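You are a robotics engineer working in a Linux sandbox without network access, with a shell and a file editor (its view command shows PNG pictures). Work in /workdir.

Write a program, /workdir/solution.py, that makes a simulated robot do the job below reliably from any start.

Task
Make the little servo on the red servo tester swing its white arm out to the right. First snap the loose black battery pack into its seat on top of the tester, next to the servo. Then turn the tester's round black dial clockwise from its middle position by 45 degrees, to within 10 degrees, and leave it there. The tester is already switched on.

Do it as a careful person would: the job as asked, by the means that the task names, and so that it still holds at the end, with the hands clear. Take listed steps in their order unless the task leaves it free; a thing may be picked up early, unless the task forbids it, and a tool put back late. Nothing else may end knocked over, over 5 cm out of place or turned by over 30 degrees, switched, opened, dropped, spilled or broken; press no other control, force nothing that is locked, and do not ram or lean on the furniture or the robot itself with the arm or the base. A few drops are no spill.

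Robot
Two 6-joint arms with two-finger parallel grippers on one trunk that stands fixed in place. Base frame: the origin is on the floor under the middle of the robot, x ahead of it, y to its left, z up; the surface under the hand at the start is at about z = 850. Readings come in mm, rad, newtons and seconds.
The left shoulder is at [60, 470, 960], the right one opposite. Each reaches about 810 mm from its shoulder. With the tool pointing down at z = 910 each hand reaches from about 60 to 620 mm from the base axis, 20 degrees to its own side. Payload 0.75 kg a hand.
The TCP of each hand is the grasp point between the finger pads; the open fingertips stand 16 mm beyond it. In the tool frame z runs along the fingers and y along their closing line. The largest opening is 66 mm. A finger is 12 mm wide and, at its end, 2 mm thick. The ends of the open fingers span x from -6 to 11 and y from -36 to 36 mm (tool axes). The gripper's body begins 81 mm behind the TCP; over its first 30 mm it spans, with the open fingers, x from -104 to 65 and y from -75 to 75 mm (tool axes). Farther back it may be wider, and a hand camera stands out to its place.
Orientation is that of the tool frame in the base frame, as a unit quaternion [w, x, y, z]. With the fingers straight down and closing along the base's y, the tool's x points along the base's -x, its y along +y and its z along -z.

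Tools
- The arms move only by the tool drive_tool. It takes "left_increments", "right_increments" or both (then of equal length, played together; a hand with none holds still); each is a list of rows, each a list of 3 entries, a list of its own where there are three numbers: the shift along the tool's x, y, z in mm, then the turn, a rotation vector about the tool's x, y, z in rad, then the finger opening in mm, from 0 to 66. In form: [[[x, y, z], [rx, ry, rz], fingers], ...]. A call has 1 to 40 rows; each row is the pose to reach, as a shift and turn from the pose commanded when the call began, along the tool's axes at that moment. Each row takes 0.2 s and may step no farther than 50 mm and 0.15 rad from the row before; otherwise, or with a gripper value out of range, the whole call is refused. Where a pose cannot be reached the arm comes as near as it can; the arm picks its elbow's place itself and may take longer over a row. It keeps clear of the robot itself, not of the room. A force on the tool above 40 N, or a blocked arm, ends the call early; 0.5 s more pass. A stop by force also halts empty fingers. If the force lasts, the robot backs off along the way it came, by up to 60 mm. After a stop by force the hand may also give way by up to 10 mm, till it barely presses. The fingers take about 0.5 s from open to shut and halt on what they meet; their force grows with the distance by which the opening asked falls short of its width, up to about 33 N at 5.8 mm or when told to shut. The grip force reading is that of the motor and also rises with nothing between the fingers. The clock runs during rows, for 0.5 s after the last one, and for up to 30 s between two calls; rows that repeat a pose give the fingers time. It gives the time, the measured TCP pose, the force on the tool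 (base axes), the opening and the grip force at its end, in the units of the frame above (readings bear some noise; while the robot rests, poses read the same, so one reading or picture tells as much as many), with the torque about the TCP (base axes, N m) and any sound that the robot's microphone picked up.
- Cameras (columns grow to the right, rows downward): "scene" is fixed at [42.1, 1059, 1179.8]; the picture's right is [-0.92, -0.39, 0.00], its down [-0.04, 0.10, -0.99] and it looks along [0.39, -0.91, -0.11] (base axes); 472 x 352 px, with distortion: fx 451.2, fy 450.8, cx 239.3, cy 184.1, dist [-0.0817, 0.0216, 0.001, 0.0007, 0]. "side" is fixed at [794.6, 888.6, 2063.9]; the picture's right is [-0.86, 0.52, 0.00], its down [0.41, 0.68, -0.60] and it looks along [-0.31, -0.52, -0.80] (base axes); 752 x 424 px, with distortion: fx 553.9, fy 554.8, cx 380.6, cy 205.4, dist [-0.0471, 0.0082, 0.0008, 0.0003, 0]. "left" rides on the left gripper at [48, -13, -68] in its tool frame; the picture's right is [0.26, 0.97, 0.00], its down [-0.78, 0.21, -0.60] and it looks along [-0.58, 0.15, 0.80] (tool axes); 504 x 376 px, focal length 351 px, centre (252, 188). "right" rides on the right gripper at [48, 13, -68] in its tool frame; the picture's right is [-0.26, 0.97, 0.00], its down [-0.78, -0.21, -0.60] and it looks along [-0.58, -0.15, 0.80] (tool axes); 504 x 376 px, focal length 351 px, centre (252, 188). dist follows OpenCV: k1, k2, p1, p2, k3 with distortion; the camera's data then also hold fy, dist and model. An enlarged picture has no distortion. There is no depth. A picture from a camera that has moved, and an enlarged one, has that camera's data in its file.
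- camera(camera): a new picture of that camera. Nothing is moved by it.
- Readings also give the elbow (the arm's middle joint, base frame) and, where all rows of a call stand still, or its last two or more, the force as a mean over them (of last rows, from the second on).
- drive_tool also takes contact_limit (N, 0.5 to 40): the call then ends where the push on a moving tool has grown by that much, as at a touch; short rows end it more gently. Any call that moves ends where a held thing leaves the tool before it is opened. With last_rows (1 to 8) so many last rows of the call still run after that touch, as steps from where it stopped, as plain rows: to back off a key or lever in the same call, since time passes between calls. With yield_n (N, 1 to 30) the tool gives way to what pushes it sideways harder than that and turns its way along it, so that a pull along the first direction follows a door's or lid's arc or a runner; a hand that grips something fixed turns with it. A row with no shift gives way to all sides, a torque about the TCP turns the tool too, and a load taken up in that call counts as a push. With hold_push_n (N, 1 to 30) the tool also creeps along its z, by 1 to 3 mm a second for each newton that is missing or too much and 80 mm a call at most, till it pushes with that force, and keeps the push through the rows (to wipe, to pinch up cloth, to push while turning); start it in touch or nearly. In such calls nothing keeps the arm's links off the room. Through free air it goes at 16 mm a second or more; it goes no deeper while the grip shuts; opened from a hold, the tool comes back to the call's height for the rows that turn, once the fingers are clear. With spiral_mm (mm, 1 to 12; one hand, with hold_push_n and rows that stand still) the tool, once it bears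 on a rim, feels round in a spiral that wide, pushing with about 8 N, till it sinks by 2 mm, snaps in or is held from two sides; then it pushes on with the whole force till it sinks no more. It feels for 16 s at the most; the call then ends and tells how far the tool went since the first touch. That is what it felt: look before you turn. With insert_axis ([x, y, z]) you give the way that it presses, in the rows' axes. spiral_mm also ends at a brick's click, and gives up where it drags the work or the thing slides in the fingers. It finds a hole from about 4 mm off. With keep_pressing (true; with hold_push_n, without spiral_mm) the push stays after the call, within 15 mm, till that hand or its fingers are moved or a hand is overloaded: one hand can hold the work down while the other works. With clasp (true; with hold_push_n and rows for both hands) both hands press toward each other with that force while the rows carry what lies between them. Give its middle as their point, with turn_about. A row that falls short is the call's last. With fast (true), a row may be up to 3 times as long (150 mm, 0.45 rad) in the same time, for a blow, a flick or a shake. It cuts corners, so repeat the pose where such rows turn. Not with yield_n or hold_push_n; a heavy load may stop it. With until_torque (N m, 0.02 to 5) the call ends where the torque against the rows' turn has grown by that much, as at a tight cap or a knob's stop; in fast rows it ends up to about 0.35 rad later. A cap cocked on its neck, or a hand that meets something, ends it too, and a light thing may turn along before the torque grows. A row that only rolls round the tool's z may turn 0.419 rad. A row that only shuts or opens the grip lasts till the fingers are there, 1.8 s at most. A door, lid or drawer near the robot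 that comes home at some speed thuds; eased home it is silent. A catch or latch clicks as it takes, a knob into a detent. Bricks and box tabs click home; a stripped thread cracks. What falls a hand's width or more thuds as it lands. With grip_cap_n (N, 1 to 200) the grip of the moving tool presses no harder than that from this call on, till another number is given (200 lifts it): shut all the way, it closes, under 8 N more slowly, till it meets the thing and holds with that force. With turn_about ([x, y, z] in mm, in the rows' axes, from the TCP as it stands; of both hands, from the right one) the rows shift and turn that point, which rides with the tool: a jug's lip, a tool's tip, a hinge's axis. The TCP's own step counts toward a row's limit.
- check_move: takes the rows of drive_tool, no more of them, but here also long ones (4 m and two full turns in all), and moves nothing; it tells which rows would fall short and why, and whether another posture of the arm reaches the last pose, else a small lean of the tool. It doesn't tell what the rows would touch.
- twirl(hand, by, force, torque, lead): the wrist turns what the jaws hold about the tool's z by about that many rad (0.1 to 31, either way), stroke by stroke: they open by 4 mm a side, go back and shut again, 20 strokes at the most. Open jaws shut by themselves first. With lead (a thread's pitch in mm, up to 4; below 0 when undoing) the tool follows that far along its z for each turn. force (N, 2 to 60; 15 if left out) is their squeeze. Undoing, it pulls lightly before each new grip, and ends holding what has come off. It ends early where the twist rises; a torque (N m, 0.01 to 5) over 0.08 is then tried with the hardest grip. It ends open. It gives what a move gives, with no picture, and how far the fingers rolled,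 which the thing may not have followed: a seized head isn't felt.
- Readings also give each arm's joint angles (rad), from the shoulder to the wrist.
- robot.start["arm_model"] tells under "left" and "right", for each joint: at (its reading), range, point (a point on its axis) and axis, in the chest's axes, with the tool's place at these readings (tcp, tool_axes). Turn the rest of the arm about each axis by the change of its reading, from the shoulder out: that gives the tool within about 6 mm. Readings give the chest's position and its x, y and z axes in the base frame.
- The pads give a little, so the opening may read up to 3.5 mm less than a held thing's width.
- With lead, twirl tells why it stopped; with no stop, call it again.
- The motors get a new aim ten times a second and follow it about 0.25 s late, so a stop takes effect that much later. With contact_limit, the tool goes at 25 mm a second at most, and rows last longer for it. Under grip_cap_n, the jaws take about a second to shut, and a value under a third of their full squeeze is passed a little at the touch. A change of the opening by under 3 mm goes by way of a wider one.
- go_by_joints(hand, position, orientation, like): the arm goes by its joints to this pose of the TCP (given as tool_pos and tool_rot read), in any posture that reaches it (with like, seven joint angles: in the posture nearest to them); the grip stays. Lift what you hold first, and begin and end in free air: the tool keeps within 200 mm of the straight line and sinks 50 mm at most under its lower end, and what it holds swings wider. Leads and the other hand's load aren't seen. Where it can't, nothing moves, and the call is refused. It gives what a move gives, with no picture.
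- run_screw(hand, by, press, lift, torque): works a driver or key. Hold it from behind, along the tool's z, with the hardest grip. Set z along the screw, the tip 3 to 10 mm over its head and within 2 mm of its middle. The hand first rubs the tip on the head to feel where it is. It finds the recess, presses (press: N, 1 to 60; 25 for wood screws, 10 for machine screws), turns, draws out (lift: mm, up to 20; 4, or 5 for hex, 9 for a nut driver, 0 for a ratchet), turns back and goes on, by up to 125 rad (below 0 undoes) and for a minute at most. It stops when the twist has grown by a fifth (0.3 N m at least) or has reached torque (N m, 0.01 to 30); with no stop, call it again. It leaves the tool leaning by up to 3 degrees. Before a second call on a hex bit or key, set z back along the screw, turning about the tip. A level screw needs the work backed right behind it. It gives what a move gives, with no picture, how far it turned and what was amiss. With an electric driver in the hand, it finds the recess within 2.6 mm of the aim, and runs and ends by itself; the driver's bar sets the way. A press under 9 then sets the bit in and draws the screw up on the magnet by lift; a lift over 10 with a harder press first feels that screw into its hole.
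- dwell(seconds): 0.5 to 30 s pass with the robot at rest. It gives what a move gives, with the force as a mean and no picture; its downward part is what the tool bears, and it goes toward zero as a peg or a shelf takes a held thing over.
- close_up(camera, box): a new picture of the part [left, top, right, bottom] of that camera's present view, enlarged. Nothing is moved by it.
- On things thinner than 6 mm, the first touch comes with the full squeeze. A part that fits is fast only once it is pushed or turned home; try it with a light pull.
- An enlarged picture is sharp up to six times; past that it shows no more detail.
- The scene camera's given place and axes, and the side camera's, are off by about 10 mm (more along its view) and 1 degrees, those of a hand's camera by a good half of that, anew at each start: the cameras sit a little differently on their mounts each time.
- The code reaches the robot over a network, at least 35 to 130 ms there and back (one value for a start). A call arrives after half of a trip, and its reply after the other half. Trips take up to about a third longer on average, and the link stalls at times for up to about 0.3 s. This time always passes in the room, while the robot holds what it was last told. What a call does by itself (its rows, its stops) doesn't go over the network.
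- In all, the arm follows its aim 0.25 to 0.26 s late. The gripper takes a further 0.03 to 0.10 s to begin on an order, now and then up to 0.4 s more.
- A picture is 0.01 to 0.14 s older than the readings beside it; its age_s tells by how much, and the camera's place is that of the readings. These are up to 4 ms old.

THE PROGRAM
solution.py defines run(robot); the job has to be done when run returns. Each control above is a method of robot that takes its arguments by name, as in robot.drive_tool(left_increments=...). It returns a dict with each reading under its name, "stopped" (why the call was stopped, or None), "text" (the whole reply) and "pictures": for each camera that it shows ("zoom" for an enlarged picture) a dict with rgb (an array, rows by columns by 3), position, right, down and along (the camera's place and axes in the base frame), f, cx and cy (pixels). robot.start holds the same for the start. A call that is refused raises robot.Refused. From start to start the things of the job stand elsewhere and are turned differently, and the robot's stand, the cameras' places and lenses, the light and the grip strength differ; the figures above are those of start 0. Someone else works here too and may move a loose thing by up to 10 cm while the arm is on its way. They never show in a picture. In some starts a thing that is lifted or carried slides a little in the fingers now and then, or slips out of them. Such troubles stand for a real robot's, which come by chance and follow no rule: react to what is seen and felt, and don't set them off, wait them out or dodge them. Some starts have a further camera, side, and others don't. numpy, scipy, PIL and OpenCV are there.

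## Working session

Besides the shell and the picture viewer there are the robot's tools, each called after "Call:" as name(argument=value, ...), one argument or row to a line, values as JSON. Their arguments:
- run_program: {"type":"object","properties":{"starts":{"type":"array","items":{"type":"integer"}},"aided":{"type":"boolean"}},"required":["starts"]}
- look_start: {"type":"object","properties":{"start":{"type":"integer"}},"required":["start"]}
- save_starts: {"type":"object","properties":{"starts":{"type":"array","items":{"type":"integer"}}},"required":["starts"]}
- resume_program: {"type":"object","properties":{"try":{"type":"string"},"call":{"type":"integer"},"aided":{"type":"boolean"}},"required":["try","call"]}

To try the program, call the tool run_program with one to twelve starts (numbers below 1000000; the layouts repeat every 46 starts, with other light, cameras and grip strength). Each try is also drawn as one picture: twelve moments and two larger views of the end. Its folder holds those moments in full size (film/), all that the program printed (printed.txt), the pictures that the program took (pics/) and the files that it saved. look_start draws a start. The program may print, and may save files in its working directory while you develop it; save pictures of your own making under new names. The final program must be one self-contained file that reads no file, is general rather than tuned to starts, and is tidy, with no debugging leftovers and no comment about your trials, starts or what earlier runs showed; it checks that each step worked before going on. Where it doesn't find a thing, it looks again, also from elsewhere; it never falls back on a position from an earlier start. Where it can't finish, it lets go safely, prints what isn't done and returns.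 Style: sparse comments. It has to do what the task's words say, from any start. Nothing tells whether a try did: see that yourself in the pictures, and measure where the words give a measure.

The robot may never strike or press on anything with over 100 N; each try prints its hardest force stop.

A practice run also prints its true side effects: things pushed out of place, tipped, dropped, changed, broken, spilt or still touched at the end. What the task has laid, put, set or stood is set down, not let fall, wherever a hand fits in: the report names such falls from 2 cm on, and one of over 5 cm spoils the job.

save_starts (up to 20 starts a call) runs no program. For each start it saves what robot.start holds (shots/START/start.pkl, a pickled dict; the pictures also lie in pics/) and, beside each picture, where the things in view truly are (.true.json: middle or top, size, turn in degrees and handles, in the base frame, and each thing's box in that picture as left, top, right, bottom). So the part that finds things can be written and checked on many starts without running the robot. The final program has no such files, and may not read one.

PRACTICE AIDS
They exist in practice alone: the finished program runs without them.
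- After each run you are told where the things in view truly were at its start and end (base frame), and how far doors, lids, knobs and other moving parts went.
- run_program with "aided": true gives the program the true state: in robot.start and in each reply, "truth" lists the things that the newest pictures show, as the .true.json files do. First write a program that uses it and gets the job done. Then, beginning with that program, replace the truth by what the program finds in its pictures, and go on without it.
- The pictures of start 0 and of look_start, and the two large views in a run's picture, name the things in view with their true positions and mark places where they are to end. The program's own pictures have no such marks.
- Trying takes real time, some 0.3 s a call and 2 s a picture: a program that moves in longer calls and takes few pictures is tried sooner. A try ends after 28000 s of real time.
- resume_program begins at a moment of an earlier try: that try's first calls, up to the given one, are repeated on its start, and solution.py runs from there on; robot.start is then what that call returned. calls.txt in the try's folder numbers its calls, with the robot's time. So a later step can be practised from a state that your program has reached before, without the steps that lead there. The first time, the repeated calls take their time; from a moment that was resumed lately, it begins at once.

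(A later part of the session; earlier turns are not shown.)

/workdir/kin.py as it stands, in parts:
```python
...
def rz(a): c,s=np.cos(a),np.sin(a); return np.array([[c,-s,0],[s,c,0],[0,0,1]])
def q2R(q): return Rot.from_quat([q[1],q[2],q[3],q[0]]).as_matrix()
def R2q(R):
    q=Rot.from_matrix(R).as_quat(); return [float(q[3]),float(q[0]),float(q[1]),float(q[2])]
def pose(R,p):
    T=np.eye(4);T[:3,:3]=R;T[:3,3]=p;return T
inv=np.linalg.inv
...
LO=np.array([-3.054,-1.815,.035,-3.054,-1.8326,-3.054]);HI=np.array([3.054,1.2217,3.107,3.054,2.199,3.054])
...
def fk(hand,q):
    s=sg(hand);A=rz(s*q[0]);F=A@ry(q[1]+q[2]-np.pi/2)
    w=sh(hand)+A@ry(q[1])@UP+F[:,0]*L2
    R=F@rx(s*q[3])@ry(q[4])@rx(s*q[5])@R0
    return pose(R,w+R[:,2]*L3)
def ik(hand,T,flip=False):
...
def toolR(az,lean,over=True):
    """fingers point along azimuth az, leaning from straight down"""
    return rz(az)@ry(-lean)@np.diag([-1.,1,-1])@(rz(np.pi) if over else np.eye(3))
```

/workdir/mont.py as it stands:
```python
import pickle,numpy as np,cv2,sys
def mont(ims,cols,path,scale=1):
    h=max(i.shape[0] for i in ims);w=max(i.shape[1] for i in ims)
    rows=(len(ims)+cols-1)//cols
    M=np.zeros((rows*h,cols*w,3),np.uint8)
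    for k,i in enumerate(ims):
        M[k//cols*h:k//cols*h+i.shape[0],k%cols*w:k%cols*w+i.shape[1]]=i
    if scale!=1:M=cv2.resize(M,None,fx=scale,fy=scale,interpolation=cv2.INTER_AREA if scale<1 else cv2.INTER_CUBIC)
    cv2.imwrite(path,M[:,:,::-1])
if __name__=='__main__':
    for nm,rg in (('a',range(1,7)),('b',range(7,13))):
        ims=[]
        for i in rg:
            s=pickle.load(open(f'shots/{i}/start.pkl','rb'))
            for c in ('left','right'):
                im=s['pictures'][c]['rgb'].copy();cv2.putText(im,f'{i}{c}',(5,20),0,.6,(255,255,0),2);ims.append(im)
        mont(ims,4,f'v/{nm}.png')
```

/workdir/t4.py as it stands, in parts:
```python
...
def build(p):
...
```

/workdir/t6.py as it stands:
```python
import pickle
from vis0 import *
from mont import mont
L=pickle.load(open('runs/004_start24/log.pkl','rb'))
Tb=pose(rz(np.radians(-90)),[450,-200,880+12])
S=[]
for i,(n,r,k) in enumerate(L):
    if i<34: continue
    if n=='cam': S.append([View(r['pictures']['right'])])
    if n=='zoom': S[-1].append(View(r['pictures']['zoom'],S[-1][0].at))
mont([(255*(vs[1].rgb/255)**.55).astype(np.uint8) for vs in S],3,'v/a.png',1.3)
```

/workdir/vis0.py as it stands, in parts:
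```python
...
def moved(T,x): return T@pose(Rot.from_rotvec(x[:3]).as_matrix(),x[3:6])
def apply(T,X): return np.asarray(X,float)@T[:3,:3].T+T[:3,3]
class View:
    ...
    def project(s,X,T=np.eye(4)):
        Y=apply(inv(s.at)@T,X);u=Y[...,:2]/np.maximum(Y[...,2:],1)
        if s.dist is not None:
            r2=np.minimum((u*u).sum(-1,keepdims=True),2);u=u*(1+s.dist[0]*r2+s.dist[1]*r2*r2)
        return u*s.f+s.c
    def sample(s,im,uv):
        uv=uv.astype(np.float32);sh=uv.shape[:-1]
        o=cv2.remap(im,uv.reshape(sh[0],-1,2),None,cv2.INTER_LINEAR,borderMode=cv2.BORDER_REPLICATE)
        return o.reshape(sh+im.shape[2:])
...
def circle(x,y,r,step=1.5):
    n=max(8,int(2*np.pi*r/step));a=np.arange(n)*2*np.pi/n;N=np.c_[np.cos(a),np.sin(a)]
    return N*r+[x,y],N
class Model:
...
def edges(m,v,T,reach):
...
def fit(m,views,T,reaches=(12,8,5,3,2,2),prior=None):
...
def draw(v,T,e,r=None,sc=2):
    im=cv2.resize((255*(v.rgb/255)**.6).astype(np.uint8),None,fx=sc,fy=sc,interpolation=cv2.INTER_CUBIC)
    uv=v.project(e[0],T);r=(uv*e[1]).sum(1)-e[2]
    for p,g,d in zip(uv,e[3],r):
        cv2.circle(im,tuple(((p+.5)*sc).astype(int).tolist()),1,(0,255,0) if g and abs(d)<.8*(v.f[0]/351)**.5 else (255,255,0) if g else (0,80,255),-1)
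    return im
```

View /workdir/v/a.png

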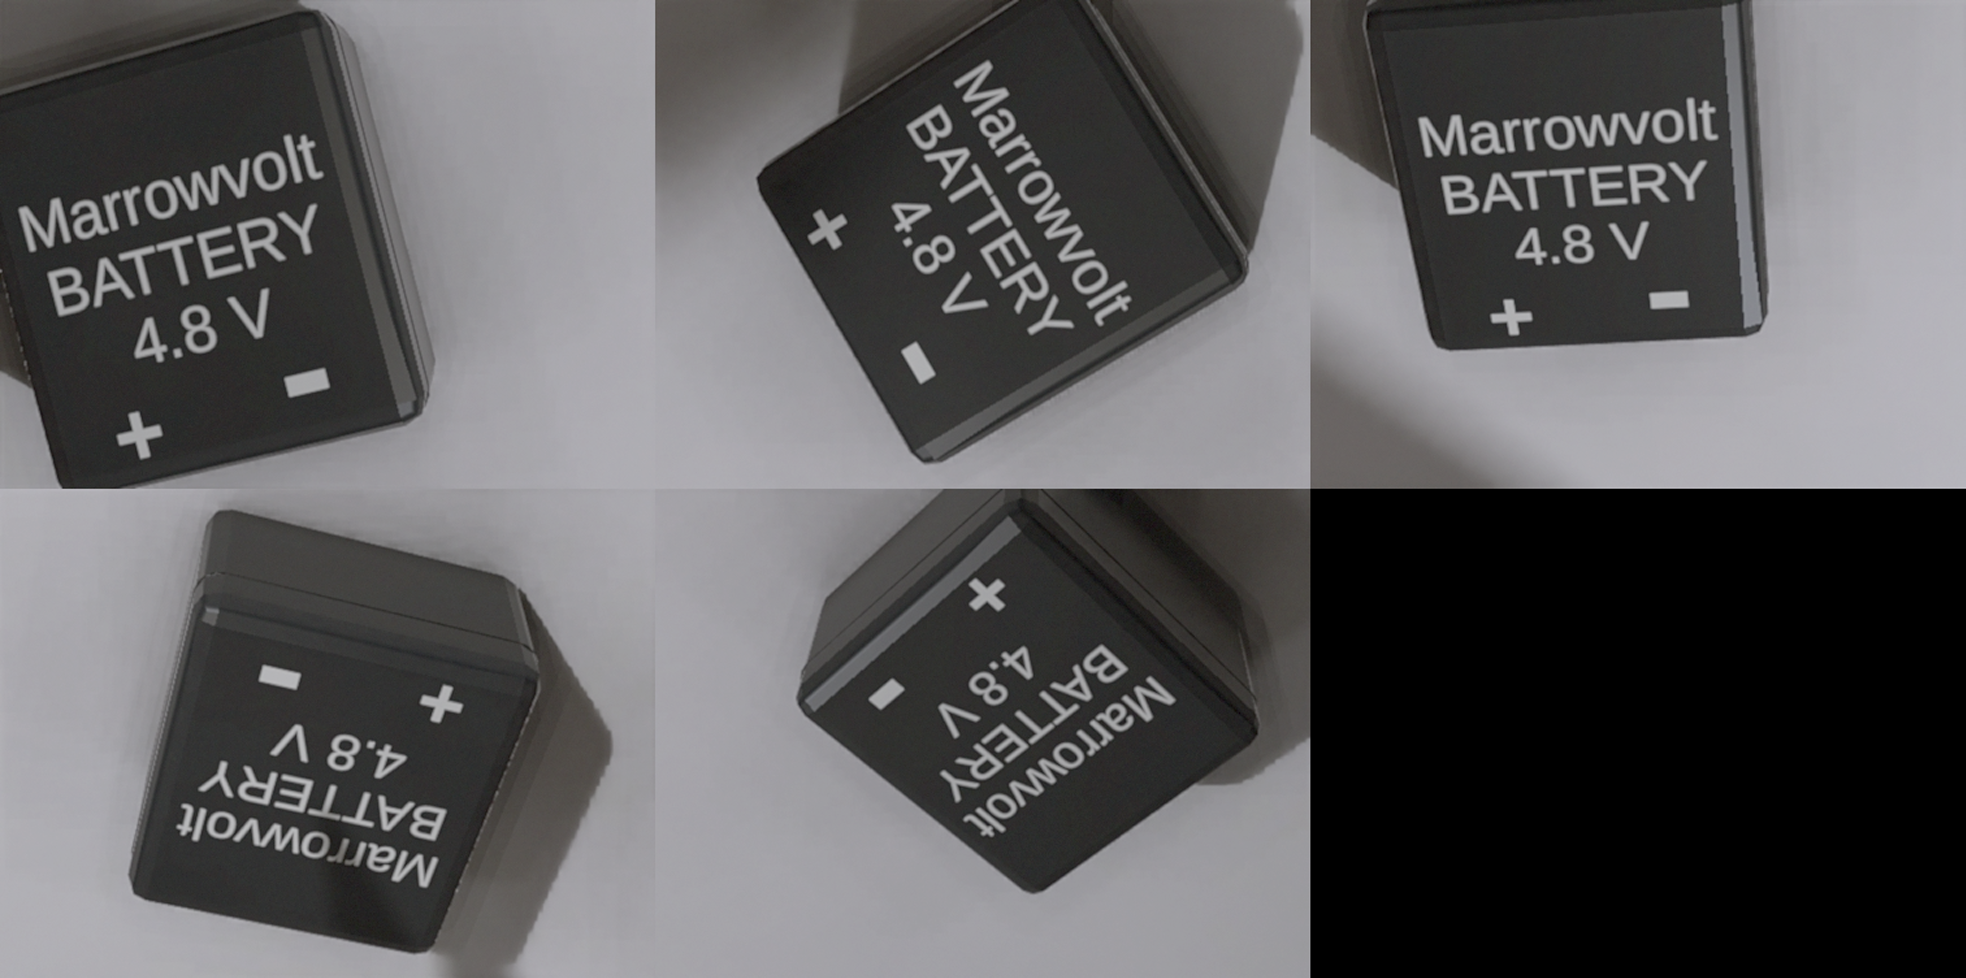

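```bash
cd /workdir; cat >> t6.py <<'E'
from scipy.optimize import least_squares
pts=[[(140,435),(307,382),(17,208),(323,177),(135,352)],[(172,229),(263,362),(330,60),(451,326),(240,200)],[(201,317),(358,299),(107,118),(408,139),(206,255)],[(441,214),(279,188),(438,369),(176,335),(406,272)],[(332,105),(231,204),(521,208),(309,329),(378,178)]]
pts=np.array(pts)/1.3
def X(v): return np.array([[-10,v[0],0],[10,v[0]+1.6,0],[v[1],v[2],0],[v[3],v[4],0],[v[5],v[6],0]])
def res(x):
    return np.concatenate([(vs[1].project(X(x[30:]),moved(Tb,x[6*k:]))-pts[k]).ravel() for k,vs in enumerate(S)]+[[x[30]+17]]+[x[6*k:6*k+2]*60 for k in range(5)])
s=least_squares(res,np.r_[np.zeros(30),-17,-17,11,17,6,-8,-9]);print(s.x[30:].round(2),abs(s.fun).max())
Ts=[moved(Tb,s.x[6*k:]) for k in range(5)]
g=np.stack(np.meshgrid(np.arange(-26,26,1/18),np.arange(28,-28,-1/18),[0]),-1)[:,:,0]
ims=[]
for k in (0,2):
    v=S[k][1];o=(255*(v.sample(v.rgb,v.project(g,Ts[k]))/255)**.55).astype(np.uint8)
    for x in range(-26,27,2):
        for y in range(-28,29,2): cv2.circle(o,((x+26)*18,(28-y)*18),1 if x%10 or y%10 else 3,(0,255,255),-1)
    ims.append(o)
mont(ims,2,'v/a.png')
pickle.dump((S,Ts),open('fitb0.pkl','wb'))
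E
python3 t6.py
```

```text
[-17.   -17.95  10.64  17.29   7.2   -8.28  -7.25] 8.571399724996724
```

View /workdir/v/a.png

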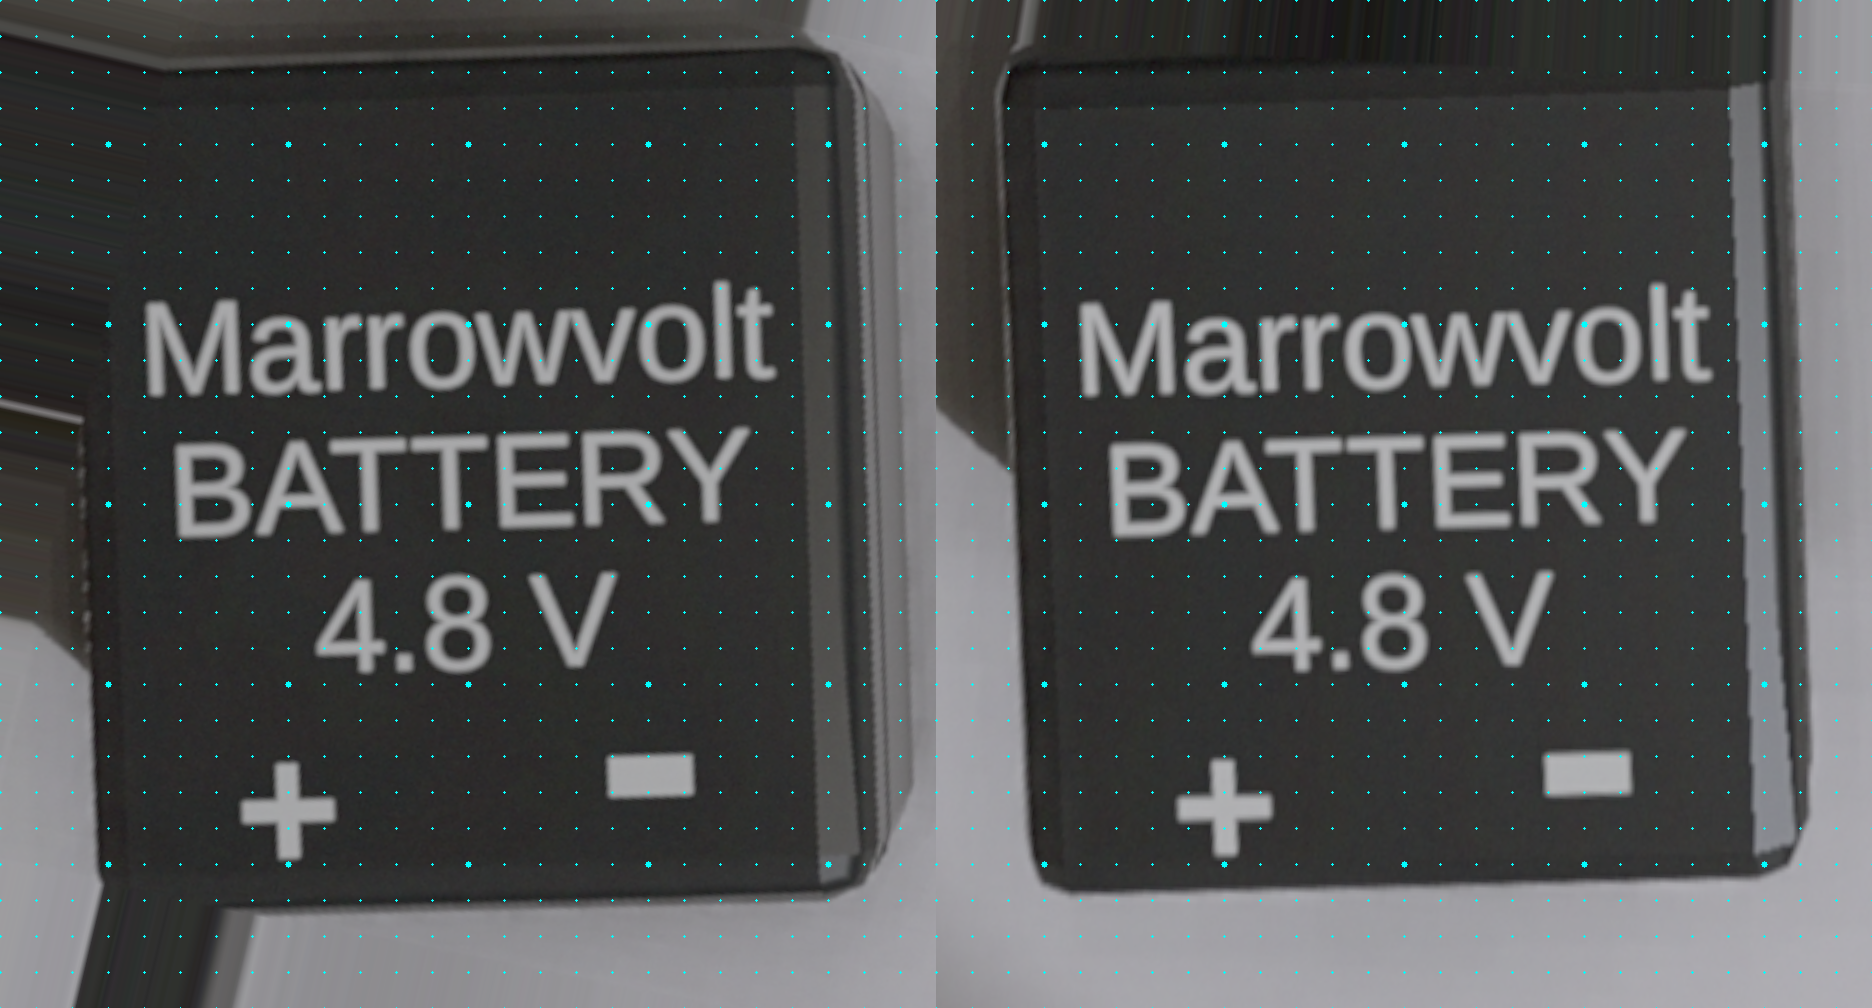

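```bash
cd /workdir; cat > t7.py <<'E'
import pickle
from vis0 import *
from mont import mont
S,Ts=pickle.load(open('fitb0.pkl','rb'))
PL=[[(156,390),(155,308),(194,390),(228,305),(233,388)],[(264,336),(282,324),(300,336),(305,386)],[(298,352),(264,360),(262,380),(278,386),(298,372)],
[(333,326),(335,385)],[(340,340),(357,323)],[(374,325),(376,384)],[(381,339),(398,322)],
[(440,321),(419,333),(417,368),(441,383),(462,371),(463,335),(440,321)],[(482,322),(501,380),(522,322),(546,379),(562,320)],[(576,320),(601,378),(623,318)],
[(671,313),(650,325),(648,360),(672,375),(693,363),(694,327),(671,313)],[(721,289),(724,373)],[(755,299),(757,368),(768,374)],[(744,314),(765,313)],
[(185,489),(226,486),(239,468),(225,450),(183,450),(186,532),(229,530),(244,510),(226,486)],[(264,529),(296,446),(333,526)],[(278,502),(320,501)],
[(338,446),(481,441)],[(370,446),(373,526)],[(449,443),(452,523)],[(565,439),(505,441),(508,521),(568,520)],[(506,479),(560,478)],
[(594,519),(591,438),(636,437),(651,458),(636,479),(593,481)],[(628,483),(652,518)],[(678,436),(710,485),(739,434)],[(710,485),(711,516)],
[(368,666),(365,585),(322,645),(379,644)],[(405,660),(405,666)],[(457,619),(436,604),(442,582),(470,581),(479,602),(457,619),(433,637),(443,665),(474,664),(485,637),(457,619)],[(538,582),(576,661),(608,579)]]
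a=np.radians(1.7);A=rz(-a)[:2,:2]
def mm(p): return (np.array(p,float)-[468,504])*[1,-1]/18@A.T+[.5,-1.2]
PL=[mm(p) for p in PL]
Ts=[moved(moved(T,np.array([0,0,a,0,0,0])),np.array([0,0,0,-.5,1.2,0])) for T in Ts]
pc,mc=mm((288,811)),mm((651,776));print(pc,mc)
RES=6
g=np.stack(np.meshgrid(np.arange(-18.5,18.5,1/RES),np.arange(-22,13,1/RES),[0]),-1)[:,:,0];xy=g[...,:2]
par=np.r_[np.concatenate([p.ravel() for p in PL]),.8,pc[1],2.6,.67,mc[1],2.4,1.2]
cut=np.cumsum([0]+[p.size for p in PL])
def dpoly(p):
    d=np.full(xy.shape[:2],9.)
    for a,b in zip(p,p[1:]):
        t=np.clip((xy-a)@(b-a)/((b-a)@(b-a)),0,1);d=np.minimum(d,np.linalg.norm(xy-a-t[...,None]*(b-a),axis=2))
    return d
def box(c,h): return (abs(xy-c)-h).max(2)
def render(par,D=None,only=None):
    D=list(D) if D else [None]*len(PL)
    for k in range(len(PL)):
        if D[k] is None or k==only: D[k]=dpoly(par[cut[k]:cut[k+1]].reshape(-1,2))
    w,py,pa,pw,my,mw,mh=par[-7:]
    d=np.min([np.min(D,0)-w/2,box([-10,py],[pa,pw]),box([-10,py],[pw,pa]),box([10,my],[mw,mh])],0)
    return np.clip(.5-d/.3,0,1).astype(np.float32),D
def G(a,s): return cv2.GaussianBlur(a,None,s*RES)
def norm(a,s):
    a=G(a,s);a=a-G(a,2.5);return a/np.sqrt(G(a*a,4)+.02*(a*a).mean())
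def warp(v,T): return v.sample(v.ch['green'],v.project(g,T))
for it in range(14):
    s=.5 if it<4 else .2
    t,D=render(par);tn=norm(t,s);Jp=[]
    for j in range(len(par)):
        q=par.copy();q[j]+=.03;k=np.searchsorted(cut,j,'right')-1
        Jp.append(-(norm(render(q,D,k)[0],s)-tn).ravel()/.03)
    Jp=np.array(Jp).T;n=len(par);H=np.eye(n+30)*1e-3;H[:n,:n]+=np.eye(n)*(3000 if it<3 else 300);b=np.zeros(n+30);e=[]
    for k,vs in enumerate(S):
        v=vs[1];r0=norm(warp(v,Ts[k]),s)
        J=np.stack([(norm(warp(v,moved(Ts[k],d)),s)-norm(warp(v,moved(Ts[k],-d)),s)).ravel()/2/d.sum() for d in np.diag([.02,.02,.005,.08,.08,.5])],1)
        uv=v.project(g,Ts[k]);ok=((uv>2)&(uv<[502,374])).all(2).ravel()&(abs(g[...,0])<18).ravel()
        J=np.c_[Jp,J][ok];r=(r0-tn).ravel()[ok];ix=np.r_[:n,n+6*k:n+6*k+6];H[np.ix_(ix,ix)]+=J.T@J;b[ix]+=J.T@r;e.append(r.std())
    x=-np.linalg.solve(H,b);par+=x[:n];Ts=[moved(T,x[n+6*k:]) for k,T in enumerate(Ts)]
print(np.round(e,3),par[-7:].round(2))
Tb=pose(rz(np.radians(-90)),[450,-200,880])
for T in Ts:
    D=inv(Tb)@T;print(D[:3,3].round(1),Rot.from_matrix(D[:3,:3]).as_rotvec(degrees=True).round(2))
t,_=render(par);o=np.mean([warp(vs[1],T) for vs,T in zip(S,Ts)],0);o=o/o.max()
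cv2.imwrite('v/a.png',cv2.resize(np.hstack([t,o])[::-1]*255,None,fx=3,fy=3))
pickle.dump((S,Ts,par,cut),open('fitb1.pkl','wb'))
E
time python3 t7.py
```

```text
[-10.00157288 -17.95138628] [ 10.213902   -16.60606692]
[0.128 0.126 0.116 0.144 0.166] [  0.79 -18.23   2.61   0.64 -16.99   2.37   1.16]
[-13.3   0.5  12.6] [1.62 2.81 1.84]
[-1.2 -1.8  7.8] [4.4  0.08 0.02]
[-6.8  7.4  8.7] [ 3.54 -0.82  0.53]
[ 1.3  0.2 11.1] [ 0.67 -0.44  1.17]
[-4.6 -1.1  9.3] [ 1.54 -1.85  0.21][ WARN:0@229.644] global loadsave.cpp:1063 imwrite_ Unsupported depth image for selected encoder is fallbacked to CV_8U.

real	3m50.511s
user	3m49.861s
sys	0m8.392s
```

View /workdir/v/a.png

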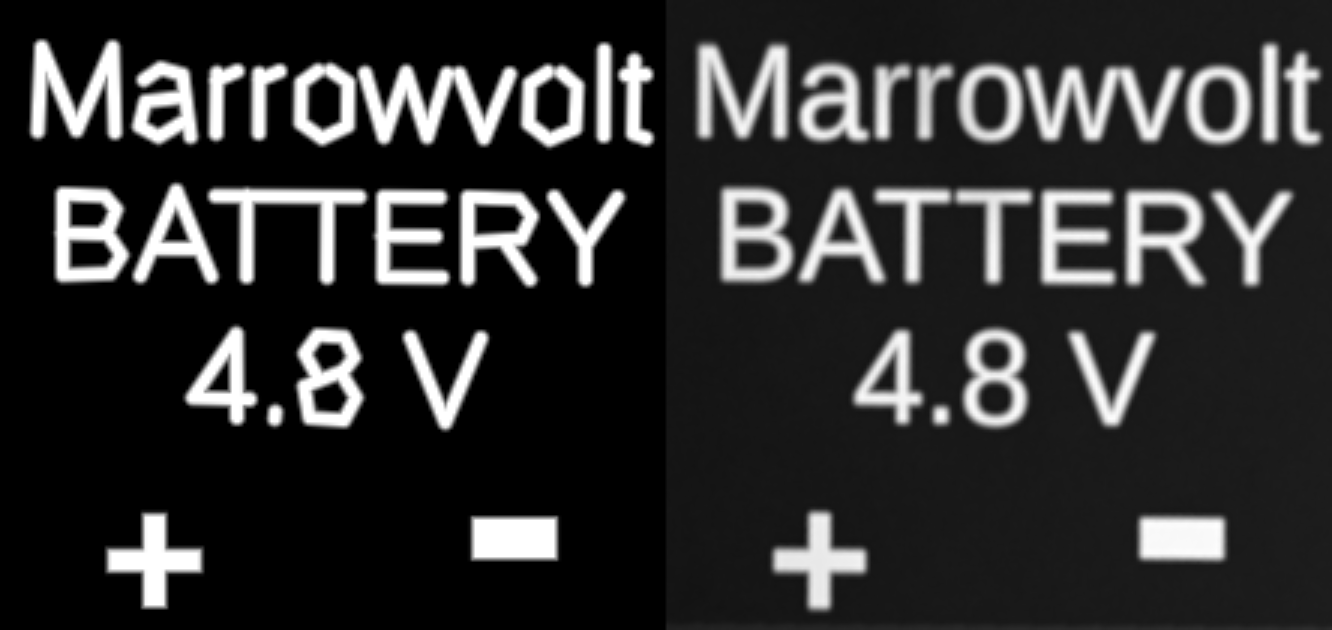

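```bash
cd /workdir; cat > exp.py <<'E'
import pickle
LOG=[]
CAM={'left':(np.array([48,-13,-68.]),np.array([-.58,.15,.8])),'right':(np.array([48,13,-68.]),np.array([-.58,-.15,.8]))}
def best_q(hand,T):
    out=[]
    for f in (False,True):
        q=ik(hand,T,f)
        if q is not None and (q>LO+.03).all() and (q<HI-.03).all(): out.append(q)
    return out[0] if out else None
def run(robot):
    def rec(n,r,**k):
        LOG.append((n,r,k)); return r
    def go(h,P):
        q=best_q(h,P)
        return rec('go',robot.go_by_joints(hand=h,position=P[:3,3].tolist(),orientation=R2q(P[:3,:3]),like=np.insert(q,2,0).tolist()),P=P,q=q)
    def drive(h,A,B,w=66,n=1,hold=1,**k):
        D=inv(A)@B;rv=Rot.from_matrix(D[:3,:3]).as_rotvec()
        rows=[[(D[:3,3]*i/n).tolist(),(rv*i/n).tolist(),w] for i in list(range(1,n+1))+[n]*hold]
        return robot.drive_tool(**{h+'_increments':rows},**k)
    # gripper seen from the left hand
    R=toolR(np.radians(-90),np.radians(25),False)
    PL=pose(R,[330,130,1060]);go('left',PL)
    eye=PL[:3,3]+R@CAM['left'][0];al=R@CAM['left'][1]
    for az in (0,90):
        c=eye+al*330
        go('right',pose(toolR(np.radians(az),0,False),c+[0,0,20]))
        rec('cam',robot.camera(camera='left'));rec('zoom',robot.close_up(camera='left',box=[126,30,378,218]))
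    go('left',pose(toolR(0,0,False),[300,450,1150]))
    h='right'
    P=pose(toolR(np.radians(20),np.radians(35)),[520,-60,990]);r=go(h,P);q0=best_q(h,P)
    for w in (66,50,30,10,0,66):
        r=drive(h,P,P,w,hold=3);rec('w',r);rec('camw',robot.camera(camera=h),w=r['right_width'])
    cur=P;step=np.array([.002,.006,.004,.003,.003,.003])
    seq=list(range(1,9))+list(range(7,-9,-1))+list(range(-7,1))
    for i,s in enumerate(seq):
        qc=q0+step*s;B=fk(h,qc);r=drive(h,cur,B,hold=0);cur=B
        rec('step',r,qc=qc)
        if i%2==1: rec('cams',robot.camera(camera=h))
        print(s,((np.delete(r[h+'_joint angles'],2)-q0)*1000).round(),(step*s*1000).round(),r['right_contact_force'])
    r=robot.dwell(seconds=3);print(((np.delete(r[h+'_joint angles'],2)-q0)*1000).round())
    pickle.dump(LOG,open('log.pkl','wb'))
E
cat kin.py exp.py > solution.py
```

```text
(no output)
```

Call:
run_program(
  starts=[24],
)

```text
start 24: the program ran to its end; ended at 49 s after 70 calls; force stops 0; side effects: none; picture: runs/005_start24/film.png
truly, at the start (base frame, mm): servo tester middle [474.0, -40.0, 884.0], turned -161.0 degrees; servo angle dial middle [502.0, -5.0, 889.0], turned to -0.0 degrees (shut -90.0, open 90.0); sweep button middle [425.0, -27.0, 883.0], slid to -0.0 (shut 0.0, open 3.0); servo tester switch middle [459.0, -16.0, 882.0], turned to 12.0 degrees (shut -12.0, open 12.0); battery pack middle [450.0, -200.0, 865.0], turned -90.0 degrees; servo horn middle [511.0, -63.0, 921.0], turned to -0.0 degrees (shut -92.0, open 92.0); jumper wire middle [506.0, 78.0, 852.0], turned 50.0 degrees; jumper wire middle [528.0, 202.0, 852.0], turned -55.0 degrees; practice board middle [570.0, 140.0, 858.0], turned -86.0 degrees; flux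 brush middle [538.0, 275.0, 866.0], turned -32.0 degrees; jumper wire middle [569.0, 229.0, 852.0], turned -15.0 degrees; alcohol dispenser dish middle [550.0, 350.0, 950.0], slid to -0.0 (shut 0.0, open 7.0); three-way terminal block middle [628.0, 165.0, 857.0], turned -62.0 degrees; alcohol dispenser middle [550.0, 350.0, 894.0], turned -90.0 degrees
truly, at the end (base frame, mm): servo tester middle [474.0, -40.0, 884.0], turned -161.0 degrees; servo angle dial middle [502.0, -5.0, 889.0], turned to -0.0 degrees (shut -90.0, open 90.0); servo horn middle [511.0, -63.0, 921.0], turned to -0.0 degrees (shut -92.0, open 92.0); servo tester switch middle [459.0, -16.0, 882.0], turned to 12.0 degrees (shut -12.0, open 12.0); sweep button middle [425.0, -27.0, 883.0], slid to -0.0 (shut 0.0, open 3.0); battery pack middle [450.0, -200.0, 865.0], turned -90.0 degrees; jumper wire middle [506.0, 78.0, 852.0], turned 50.0 degrees; practice board middle [570.0, 140.0, 858.0], turned -86.0 degrees; three-way terminal block middle [628.0, 165.0, 857.0], turned -62.0 degrees; jumper wire middle [528.0, 202.0, 852.0], turned -55.0 degrees; jumper wire middle [569.0, 229.0, 852.0], turned -15.0 degrees; alcohol dispenser dish middle [550.0, 350.0, 950.0], slid to -0.0 (shut 0.0, open 7.0); flux brush middle [538.0, 275.0, 866.0], turned -32.0 degrees; alcohol dispenser middle [550.0, 350.0, 894.0], turned -90.0 degrees; vise crank middle [540.0, 583.0, 886.0], turned to 0.0 degrees (shut 0.0, open 3960.0); printed block middle [555.0, 472.0, 863.0], turned -66.0 degrees
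truly, parts that move: servo angle dial turns from -90 (shut) to 90 (open) degrees: -0 at the start, -0 to -0 on the way, -0 at the end; sweep button slides from 0 (shut) to 3 (open) mm: -0 at the start, -0 to -0 on the way, -0 at the end; servo tester switch turns from -12 (shut) to 12 (open) degrees: 12 at the start, 12 to 12 on the way, 12 at the end; servo horn turns from -92 (shut) to 92 (open) degrees: -0 at the start, -0 to -0 on the way, -0 at the end; alcohol dispenser dish slides from 0 (shut) to 7 (open) mm: -0 at the start, -0 to -0 on the way, -0 at the end; vise crank turns from 0 (shut) to 3960 (open) degrees: 0 at the start, 0 to 0 on the way, 0 at the end
1 [ 2. 13.  7. -1.  2.  4.] [2. 6. 4. 3. 3. 3.] [-1.9, -2.2, 2.9]
2 [ 2. 18.  8.  6.  4.  4.] [ 4. 12.  8.  6.  6.  6.] [2.2, 1.4, 5.8]
3 [ 6. 23. 19.  6.  4.  8.] [ 6. 18. 12.  9.  9.  9.] [1.3, 1.5, 4.8]
4 [ 6. 28. 19. 15.  4.  8.] [ 8. 24. 16. 12. 12. 12.] [0.7, 0.7, 3.5]
5 [ 8. 39. 21. 15. 11.  8.] [10. 30. 20. 15. 15. 15.] [-1.5, -2.4, 3.3]
6 [11. 42. 24. 13. 13. 24.] [12. 36. 24. 18. 18. 18.] [1.6, 0.4, 4.0]
7 [13. 51. 26. 20. 21. 24.] [14. 42. 28. 21. 21. 21.] [-7.4, -7.8, -0.1]
8 [15. 58. 26. 20. 25. 25.] [16. 48. 32. 24. 24. 24.] [0.1, -2.1, 4.6]
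7 [15. 58. 28. 22. 23. 20.] [14. 42. 28. 21. 21. 21.] [5.9, 7.4, 5.7]
6 [15. 58. 28. 18. 23. 18.] [12. 36. 24. 18. 18. 18.] [-3.0, -3.4, -0.4]
5 [13. 58. 24. 16. 23. 17.] [10. 30. 20. 15. 15. 15.] [-10.5, -10.1, -5.2]
4 [11. 58. 24. 13. 21. 17.] [ 8. 24. 16. 12. 12. 12.] [-5.6, -3.7, -4.0]
3 [ 8. 58. 22. 11. 14.  6.] [ 6. 18. 12.  9.  9.  9.] [6.1, 6.9, -2.5]
2 [ 6. 58. 22.  8.  6.  8.] [ 4. 12.  8.  6.  6.  6.] [8.2, 10.3, -3.0]
1 [ 6. 55. 22.  1.  6.  8.] [2. 6. 4. 3. 3. 3.] [0.4, 0.4, -7.3]
0 [ 4. 49. 15. -1.  6.  8.] [0. 0. 0. 0. 0. 0.] [0.4, 0.8, -6.6]
-1 [ 1. 42. 10. -1.  4. -4.] [-2. -6. -4. -3. -3. -3.] [2.6, 4.4, -5.3]
-2 [-1. 34.  7. -5. -1. -6.] [ -4. -12.  -8.  -6.  -6.  -6.] [6.9, 8.6, -2.6]
-3 [ -3.  27.   5.  -6. -10.  -6.] [ -6. -18. -12.  -9.  -9.  -9.] [4.5, 5.9, -3.9]
-4 [ -5.  23.   1. -12. -10.  -6.] [ -8. -24. -16. -12. -12. -12.] [0.0, -0.3, -7.5]
-5 [ -6.  16.  -4. -15. -15.  -8.] [-10. -30. -20. -15. -15. -15.] [8.5, 9.7, -2.4]
-6 [ -8.  13. -11. -19. -17.  -8.] [-12. -36. -24. -18. -18. -18.] [-1.0, 0.4, -8.6]
-7 [-12.   7. -13. -19. -17. -22.] [-14. -42. -28. -21. -21. -21.] [3.8, 4.3, -6.1]
-8 [-12.  -0. -16. -24. -19. -20.] [-16. -48. -32. -24. -24. -24.] [0.7, 1.5, -6.4]
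-7 [-12.  -0. -16. -20. -22. -20.] [-14. -42. -28. -21. -21. -21.] [3.3, 5.6, -4.0]
-6 [-13.  -0. -14. -20. -24. -18.] [-12. -36. -24. -18. -18. -18.] [16.1, 16.1, 4.9]
-5 [-12.  -1. -14. -15. -17. -18.] [-10. -30. -20. -15. -15. -15.] [-1.6, -3.4, -4.6]
-4 [-12.  -1. -14.  -8. -15. -17.] [ -8. -24. -16. -12. -12. -12.] [1.0, 0.7, -1.0]
-3 [-10.  -1. -13.  -6.  -8. -15.] [ -6. -18. -12.  -9.  -9.  -9.] [-4.1, -5.6, -1.3]
-2 [ -6.  -0.  -9.  -8.  -8. -11.] [ -4. -12.  -8.  -6.  -6.  -6.] [0.7, -0.9, 2.9]
-1 [ -6.   2.  -6.   1.  -5. -10.] [-2. -6. -4. -3. -3. -3.] [0.0, -1.2, 2.5]
0 [-3.  4.  3. -1. -5. -4.] [0. 0. 0. 0. 0. 0.] [3.7, 2.6, 5.9]
[-1.  6.  7. -1. -5. -4.]
```

```bash
cd /workdir; cat > t8.py <<'E'
from t4 import *
_,_,p=pickle.load(open('fit1.pkl','rb'));m=build(p)
L=pickle.load(open('runs/005_start24/log.pkl','rb'))
g=lambda im:(255*(im/255.)**.55).astype(np.uint8)
ims=[g(list(r['pictures'].values())[0]['rgb']) for n,r,k in L if n in('cam','zoom','camw')]
mont(ims[:4]+[ims[4],ims[5],ims[6],ims[8]],4,'v/a.png')
Tt=pose(rz(np.radians(-161)),[474,-40,880]);T=None
for i,(n,r,k) in enumerate(L):
    if n=='cams':
        v=View(r['pictures']['right'])
        if T is None:
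            T=max((fit(m,[v],moved(Tt,np.array([0,0,0,dx,dy,10.])),(20,14,10,7,5,3,2)) for dx in(-10,0,10) for dy in(-10,0,10)),key=lambda o:o[1])[0]
        o=fit(m,[v],T);T=o[0]
        Ttrue=Tt@inv(T)@v.at@pose(np.eye(3),[0,0,0]);tcp=lambda C:apply(C,[0,-12,82])
        D=Ttrue@inv(v.at)
        print(round(o[1],2),tcp(v.at).round(1),(tcp(Ttrue)-tcp(v.at)).round(1),Rot.from_matrix(D[:3,:3]).as_rotvec(degrees=True).round(2))
E
python3 t8.py
```

```text
0.76 [528.  -57.2 976.9] [  3.4 -11.2 -16.2] [ 0.58  2.48 -0.66]
0.75 [524.3 -56.7 965.2] [  3.  -11.4 -16.2] [ 0.52  2.54 -0.66]
0.76 [520.6 -56.2 953.9] [  2.7 -11.5 -15.7] [ 0.51  2.46 -0.72]
0.73 [516.4 -56.3 942.3] [  2.1 -11.8 -15.7] [ 0.44  2.43 -0.76]
0.73 [516.8 -56.6 941.8] [  2.1 -11.7 -15.5] [ 0.45  2.41 -0.75]
0.7 [519.8 -57.6 944. ] [  2.3 -11.8 -15.7] [ 0.48  2.49 -0.74]
0.7 [524.3 -58.  946.6] [  2.5 -11.6 -16.1] [ 0.5   2.51 -0.75]
0.71 [526.9 -58.  954.7] [  2.9 -11.6 -16.2] [ 0.5   2.56 -0.74]
0.75 [531.4 -58.1 969.5] [  3.2 -11.6 -16.4] [ 0.45  2.56 -0.73]
0.73 [535.2 -59.  979.2] [  3.7 -11.  -16.1] [ 0.48  2.46 -0.71]
0.73 [539.1 -58.6 991.4] [  4.2 -11.3 -16.7] [ 0.51  2.57 -0.62]
0.76 [ 542.2  -60.3 1001.9] [  4.6 -11.4 -16.7] [ 0.64  2.56 -0.57]
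0.75 [ 542.4  -59.8 1002.4] [  4.5 -11.2 -16.8] [ 0.6   2.57 -0.54]
0.77 [ 539.5  -59.1 1000.9] [  4.5 -11.1 -16.5] [ 0.57  2.55 -0.56]
0.75 [536.2 -58.8 997.2] [  4.3 -11.2 -16.2] [ 0.61  2.49 -0.59]
0.77 [532.  -58.2 988.2] [  3.6 -11.5 -15.9] [ 0.57  2.39 -0.63]
```

View /workdir/v/a.png

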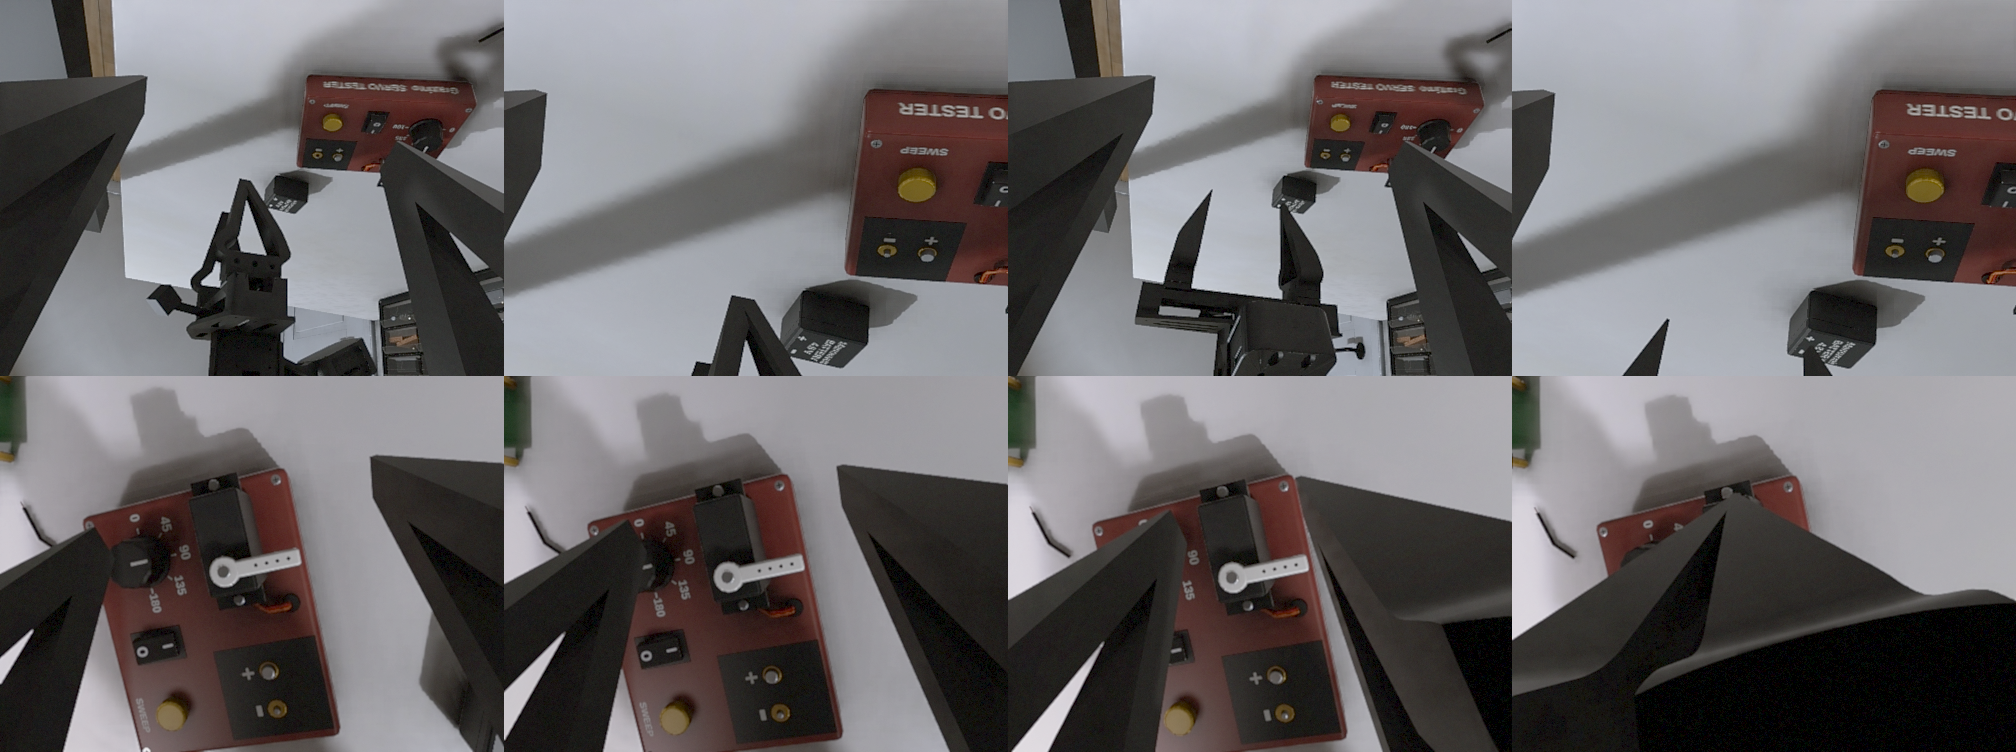

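```bash
cd /workdir; cat > t9.py <<'E'
import pickle
from vis0 import *
np.set_printoptions(suppress=True,linewidth=150)
def jac(h,q):
    T=fk(h,q);J=[]
    for d in np.eye(6)*1e-5:
        U=fk(h,q+d);J.append(np.r_[U[:3,3]-T[:3,3],Rot.from_matrix(U[:3,:3]@T[:3,:3].T).as_rotvec()*1000]/1e-5)
    return np.array(J).T/1000
rows=[]
for f in ('004_start24','005_start24'):
  for n,r,k in pickle.load(open(f'runs/{f}/log.pkl','rb')):
    qc=k.get('qc',k.get('q'))
    if qc is None: continue
    q=np.delete(r['right_joint angles'],2)
    if abs(q-qc).max()>.1: continue
    tau=jac('right',q).T@np.r_[r['right_contact_force'],r['right_wrist_torque']]
    q2=ik('right',pose(q2R(r['right_tool_rot']),r['right_tool_pos']))
    rows.append((q-qc,tau,n=='step',q2-q))
E_=np.array([r[0] for r in rows]);Tq=np.array([r[1] for r in rows]);st=np.array([r[2] for r in rows])
print(np.std([r[3] for r in rows],0))
for j in range(6):
    A=np.c_[E_[st,j],np.ones(st.sum())];c=np.linalg.lstsq(A,Tq[st,j],rcond=None)[0]
    print(j,'K',c[0].round(1),'centre',(-c[1]/c[0]).round(4),'res',(A@c-Tq[st,j]).std().round(3),'tau range',Tq[:,j].min().round(2),Tq[:,j].max().round(2),'err',E_[:,j].min().round(3),E_[:,j].max().round(3))
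E
python3 t9.py
```

```text
[0.00074752 0.00100644 0.0015995  0.00155104 0.00132857 0.00127268]
0 K 127.8 centre -0.0004 res 0.486 tau range -0.88 4.28 err -0.005 0.005
1 K 149.7 centre 0.0228 res 1.202 tau range -3.68 5.32 err 0.003 0.049
2 K 125.8 centre 0.0071 res 2.256 tau range -5.72 6.18 err -0.006 0.019
3 K 37.3 centre -0.0017 res 0.36 tau range -1.13 0.75 err -0.014 0.01
4 K 161.0 centre 0.0022 res 1.032 tau range -3.97 4.98 err -0.009 0.009
5 K 8.8 centre -0.0002 res 0.035 tau range -0.13 0.17 err -0.01 0.014
```

```bash
cd /workdir; cat > t10.py <<'E'
import pickle
from vis0 import *
from mont import mont
np.set_printoptions(suppress=True,linewidth=150)
def outline(c,step=1.5,gap=.15):
    c=np.array(c,float);P=[];N=[]
    for a,b in zip(c,c[1:]):
        l=np.linalg.norm(b-a);n=12 if l>20 else 8;t=.1+.8*(np.arange(n)+.5)/n
        P+=list(a+t[:,None]*(b-a));N+=[np.array([b[1]-a[1],a[0]-b[0]])/l]*n
    return np.array(P),np.array(N)
F=pose(np.array([[0,1,0],[0,0,1],[1,0,0.]]),[0,0,0])
V=[]
for i in range(36):
    s=pickle.load(open(f'shots/{i}/start.pkl','rb'))
    for h in('left','right'):
        V.append((h,View(s['pictures'][h]),pose(q2R(s[h+'_tool_rot']),s[h+'_tool_pos'])))
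for h in('left','right'):
    M=np.array([inv(T)@v.at for hh,v,T in V if hh==h]);print(M.mean(0).round(4),M.std(0)[:3,3])
def build(p,h):
    k=1 if h=='right' else -1
    return Model([('black',outline([(-14,p[0]),(p[1],p[2]),(p[3],p[4]),(-14,p[5])]),[(33*k,0)]),('black',outline([(-14,p[6]),(p[7],p[8]),(p[9],p[10]),(-14,p[11])]),[(-33*k,0)])])
v,T=V[1][1:]
for uv,y in [((367,95),33),((367,131),33),((504,110),33),((440,262),33),((131,152),-33),((146,178),-33),((40,222),-33),((125,280),-33)]:
    C=inv(T)@v.at;d=C[:3,:3]@np.r_[(uv-v.c)/v.f,1];print((C[:3,3]+d*(y-C[1,3])/d[1]).round(1))
p=np.array([-15,16,-6,16,6,15]*2,float)
D=[]
for h,v,T in V:
    m=build(p,h)
    best=None
    for dx in (-4,4):
        for dy in(-4,4):
            U=moved(T@F,np.array([0,0,0,0,dx,dy]))
            for reach in (30,20,12,8,5):
                e=edges(m,v,U,reach)
                for it in range(3):
                    f=lambda U:(v.project(e[0],U)*e[1]).sum(1)-e[2]
                    r=f(U);J=np.stack([(f(moved(U,d))-r)/.01 for d in np.eye(6)[3:]*.01],1);w=e[3]/(1+(r/reach*2)**2)**2
                    U=moved(U,np.r_[0,0,0,-np.linalg.solve(J.T@(J*w[:,None])+np.eye(3),J.T@(w*r))])
            if best is None or w.sum()>best[0]:best=(w.sum(),U)
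    D.append(best[1])
for outer in range(10):
    n=12+6*len(V);H=np.eye(n)*1e-3;b=np.zeros(n);inl=[]
    for k,(h,v,T) in enumerate(V):
        m=build(p,h);reach=10 if outer<4 else 4
        X,nn,d,good,idx=edges(m,v,D[k],reach);f=lambda X,U:(v.project(X,U)*nn).sum(1)-d
        r=f(X,D[k]);J=np.stack([(f(build(p+e,h).P[idx,0],D[k])-r)/.001 for e in np.eye(12)*.001]+[(f(X,moved(D[k],e))-r)/e.sum() for e in np.diag([1e-4]*3+[.01]*3)],1)
        w=good/(1+(r/reach*4)**2)**2*.3;ix=np.r_[:12,12+6*k:18+6*k];H[np.ix_(ix,ix)]+=J.T@(J*w[:,None]);b[ix]+=J.T@(w*r)
        E=inv(T@F)@D[k];e=np.r_[Rot.from_matrix(E[:3,:3]).as_rotvec(),E[:3,3]];W=1/np.array([.01]*3+[3]*3)**2
        H[ix[12:],ix[12:]]+=W;b[ix[12:]]+=W*e;inl.append(np.r_[e[:3]*57.3,e[3:],(good&(abs(r)<1)).mean()])
    x=-np.linalg.solve(H,b);p+=x[:12];D=[moved(U,x[12+6*k:]) for k,U in enumerate(D)]
inl=np.array(inl);print(p.round(2));print(inl.mean(0).round(2),inl.std(0).round(2),np.sort(inl[:,-1]).round(2)[:12],abs(inl).max(0).round(1))
mont([draw(V[k][1],D[k],edges(build(p,V[k][0]),V[k][1],D[k],3),sc=1) for k in np.argsort(inl[:,-1])[[0,1,2,40]]],4,'v/a.png')
E
python3 t10.py
```

```text
[[  0.2563  -0.7756  -0.5768  47.4472]
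 [  0.9666   0.2055   0.1532 -12.553 ]
 [ -0.0003  -0.5968   0.8024 -67.6734]
 [  0.       0.       0.       1.    ]] [0.76786283 0.64977446 0.14997962]
[[ -0.2557  -0.7755  -0.5772  47.6263]
 [  0.9667  -0.2054  -0.1524  12.7259]
 [ -0.0003  -0.597    0.8023 -68.6326]
 [  0.       0.       0.       1.    ]] [1.02792722 1.10921971 0.40795123]
[ 1.7 33.  26.9]
[-12.   33.   30.4]
[ 25.3  33.  -34.1]
[-12.2  33.  -23. ]
[  8.1 -33.   13.4]
[ -1.1 -33.   13.9]
[ 18.  -33.  -25.2]
[ -7.7 -33.  -17.4]
[-5.07 16.67 -2.34 16.16  8.55 19.55 -8.29 16.43 -1.87 16.48  8.35 18.08]
[ 0.    0.03 -0.    0.    0.   -0.58  0.8 ] [0.32 0.3  0.23 5.34 4.43 3.43 0.17] [0.2  0.38 0.41 0.42 0.45 0.5  0.55 0.61 0.62 0.62 0.62 0.64] [ 0.8  0.7  0.5 11.4 10.3  8.9  1. ]
```

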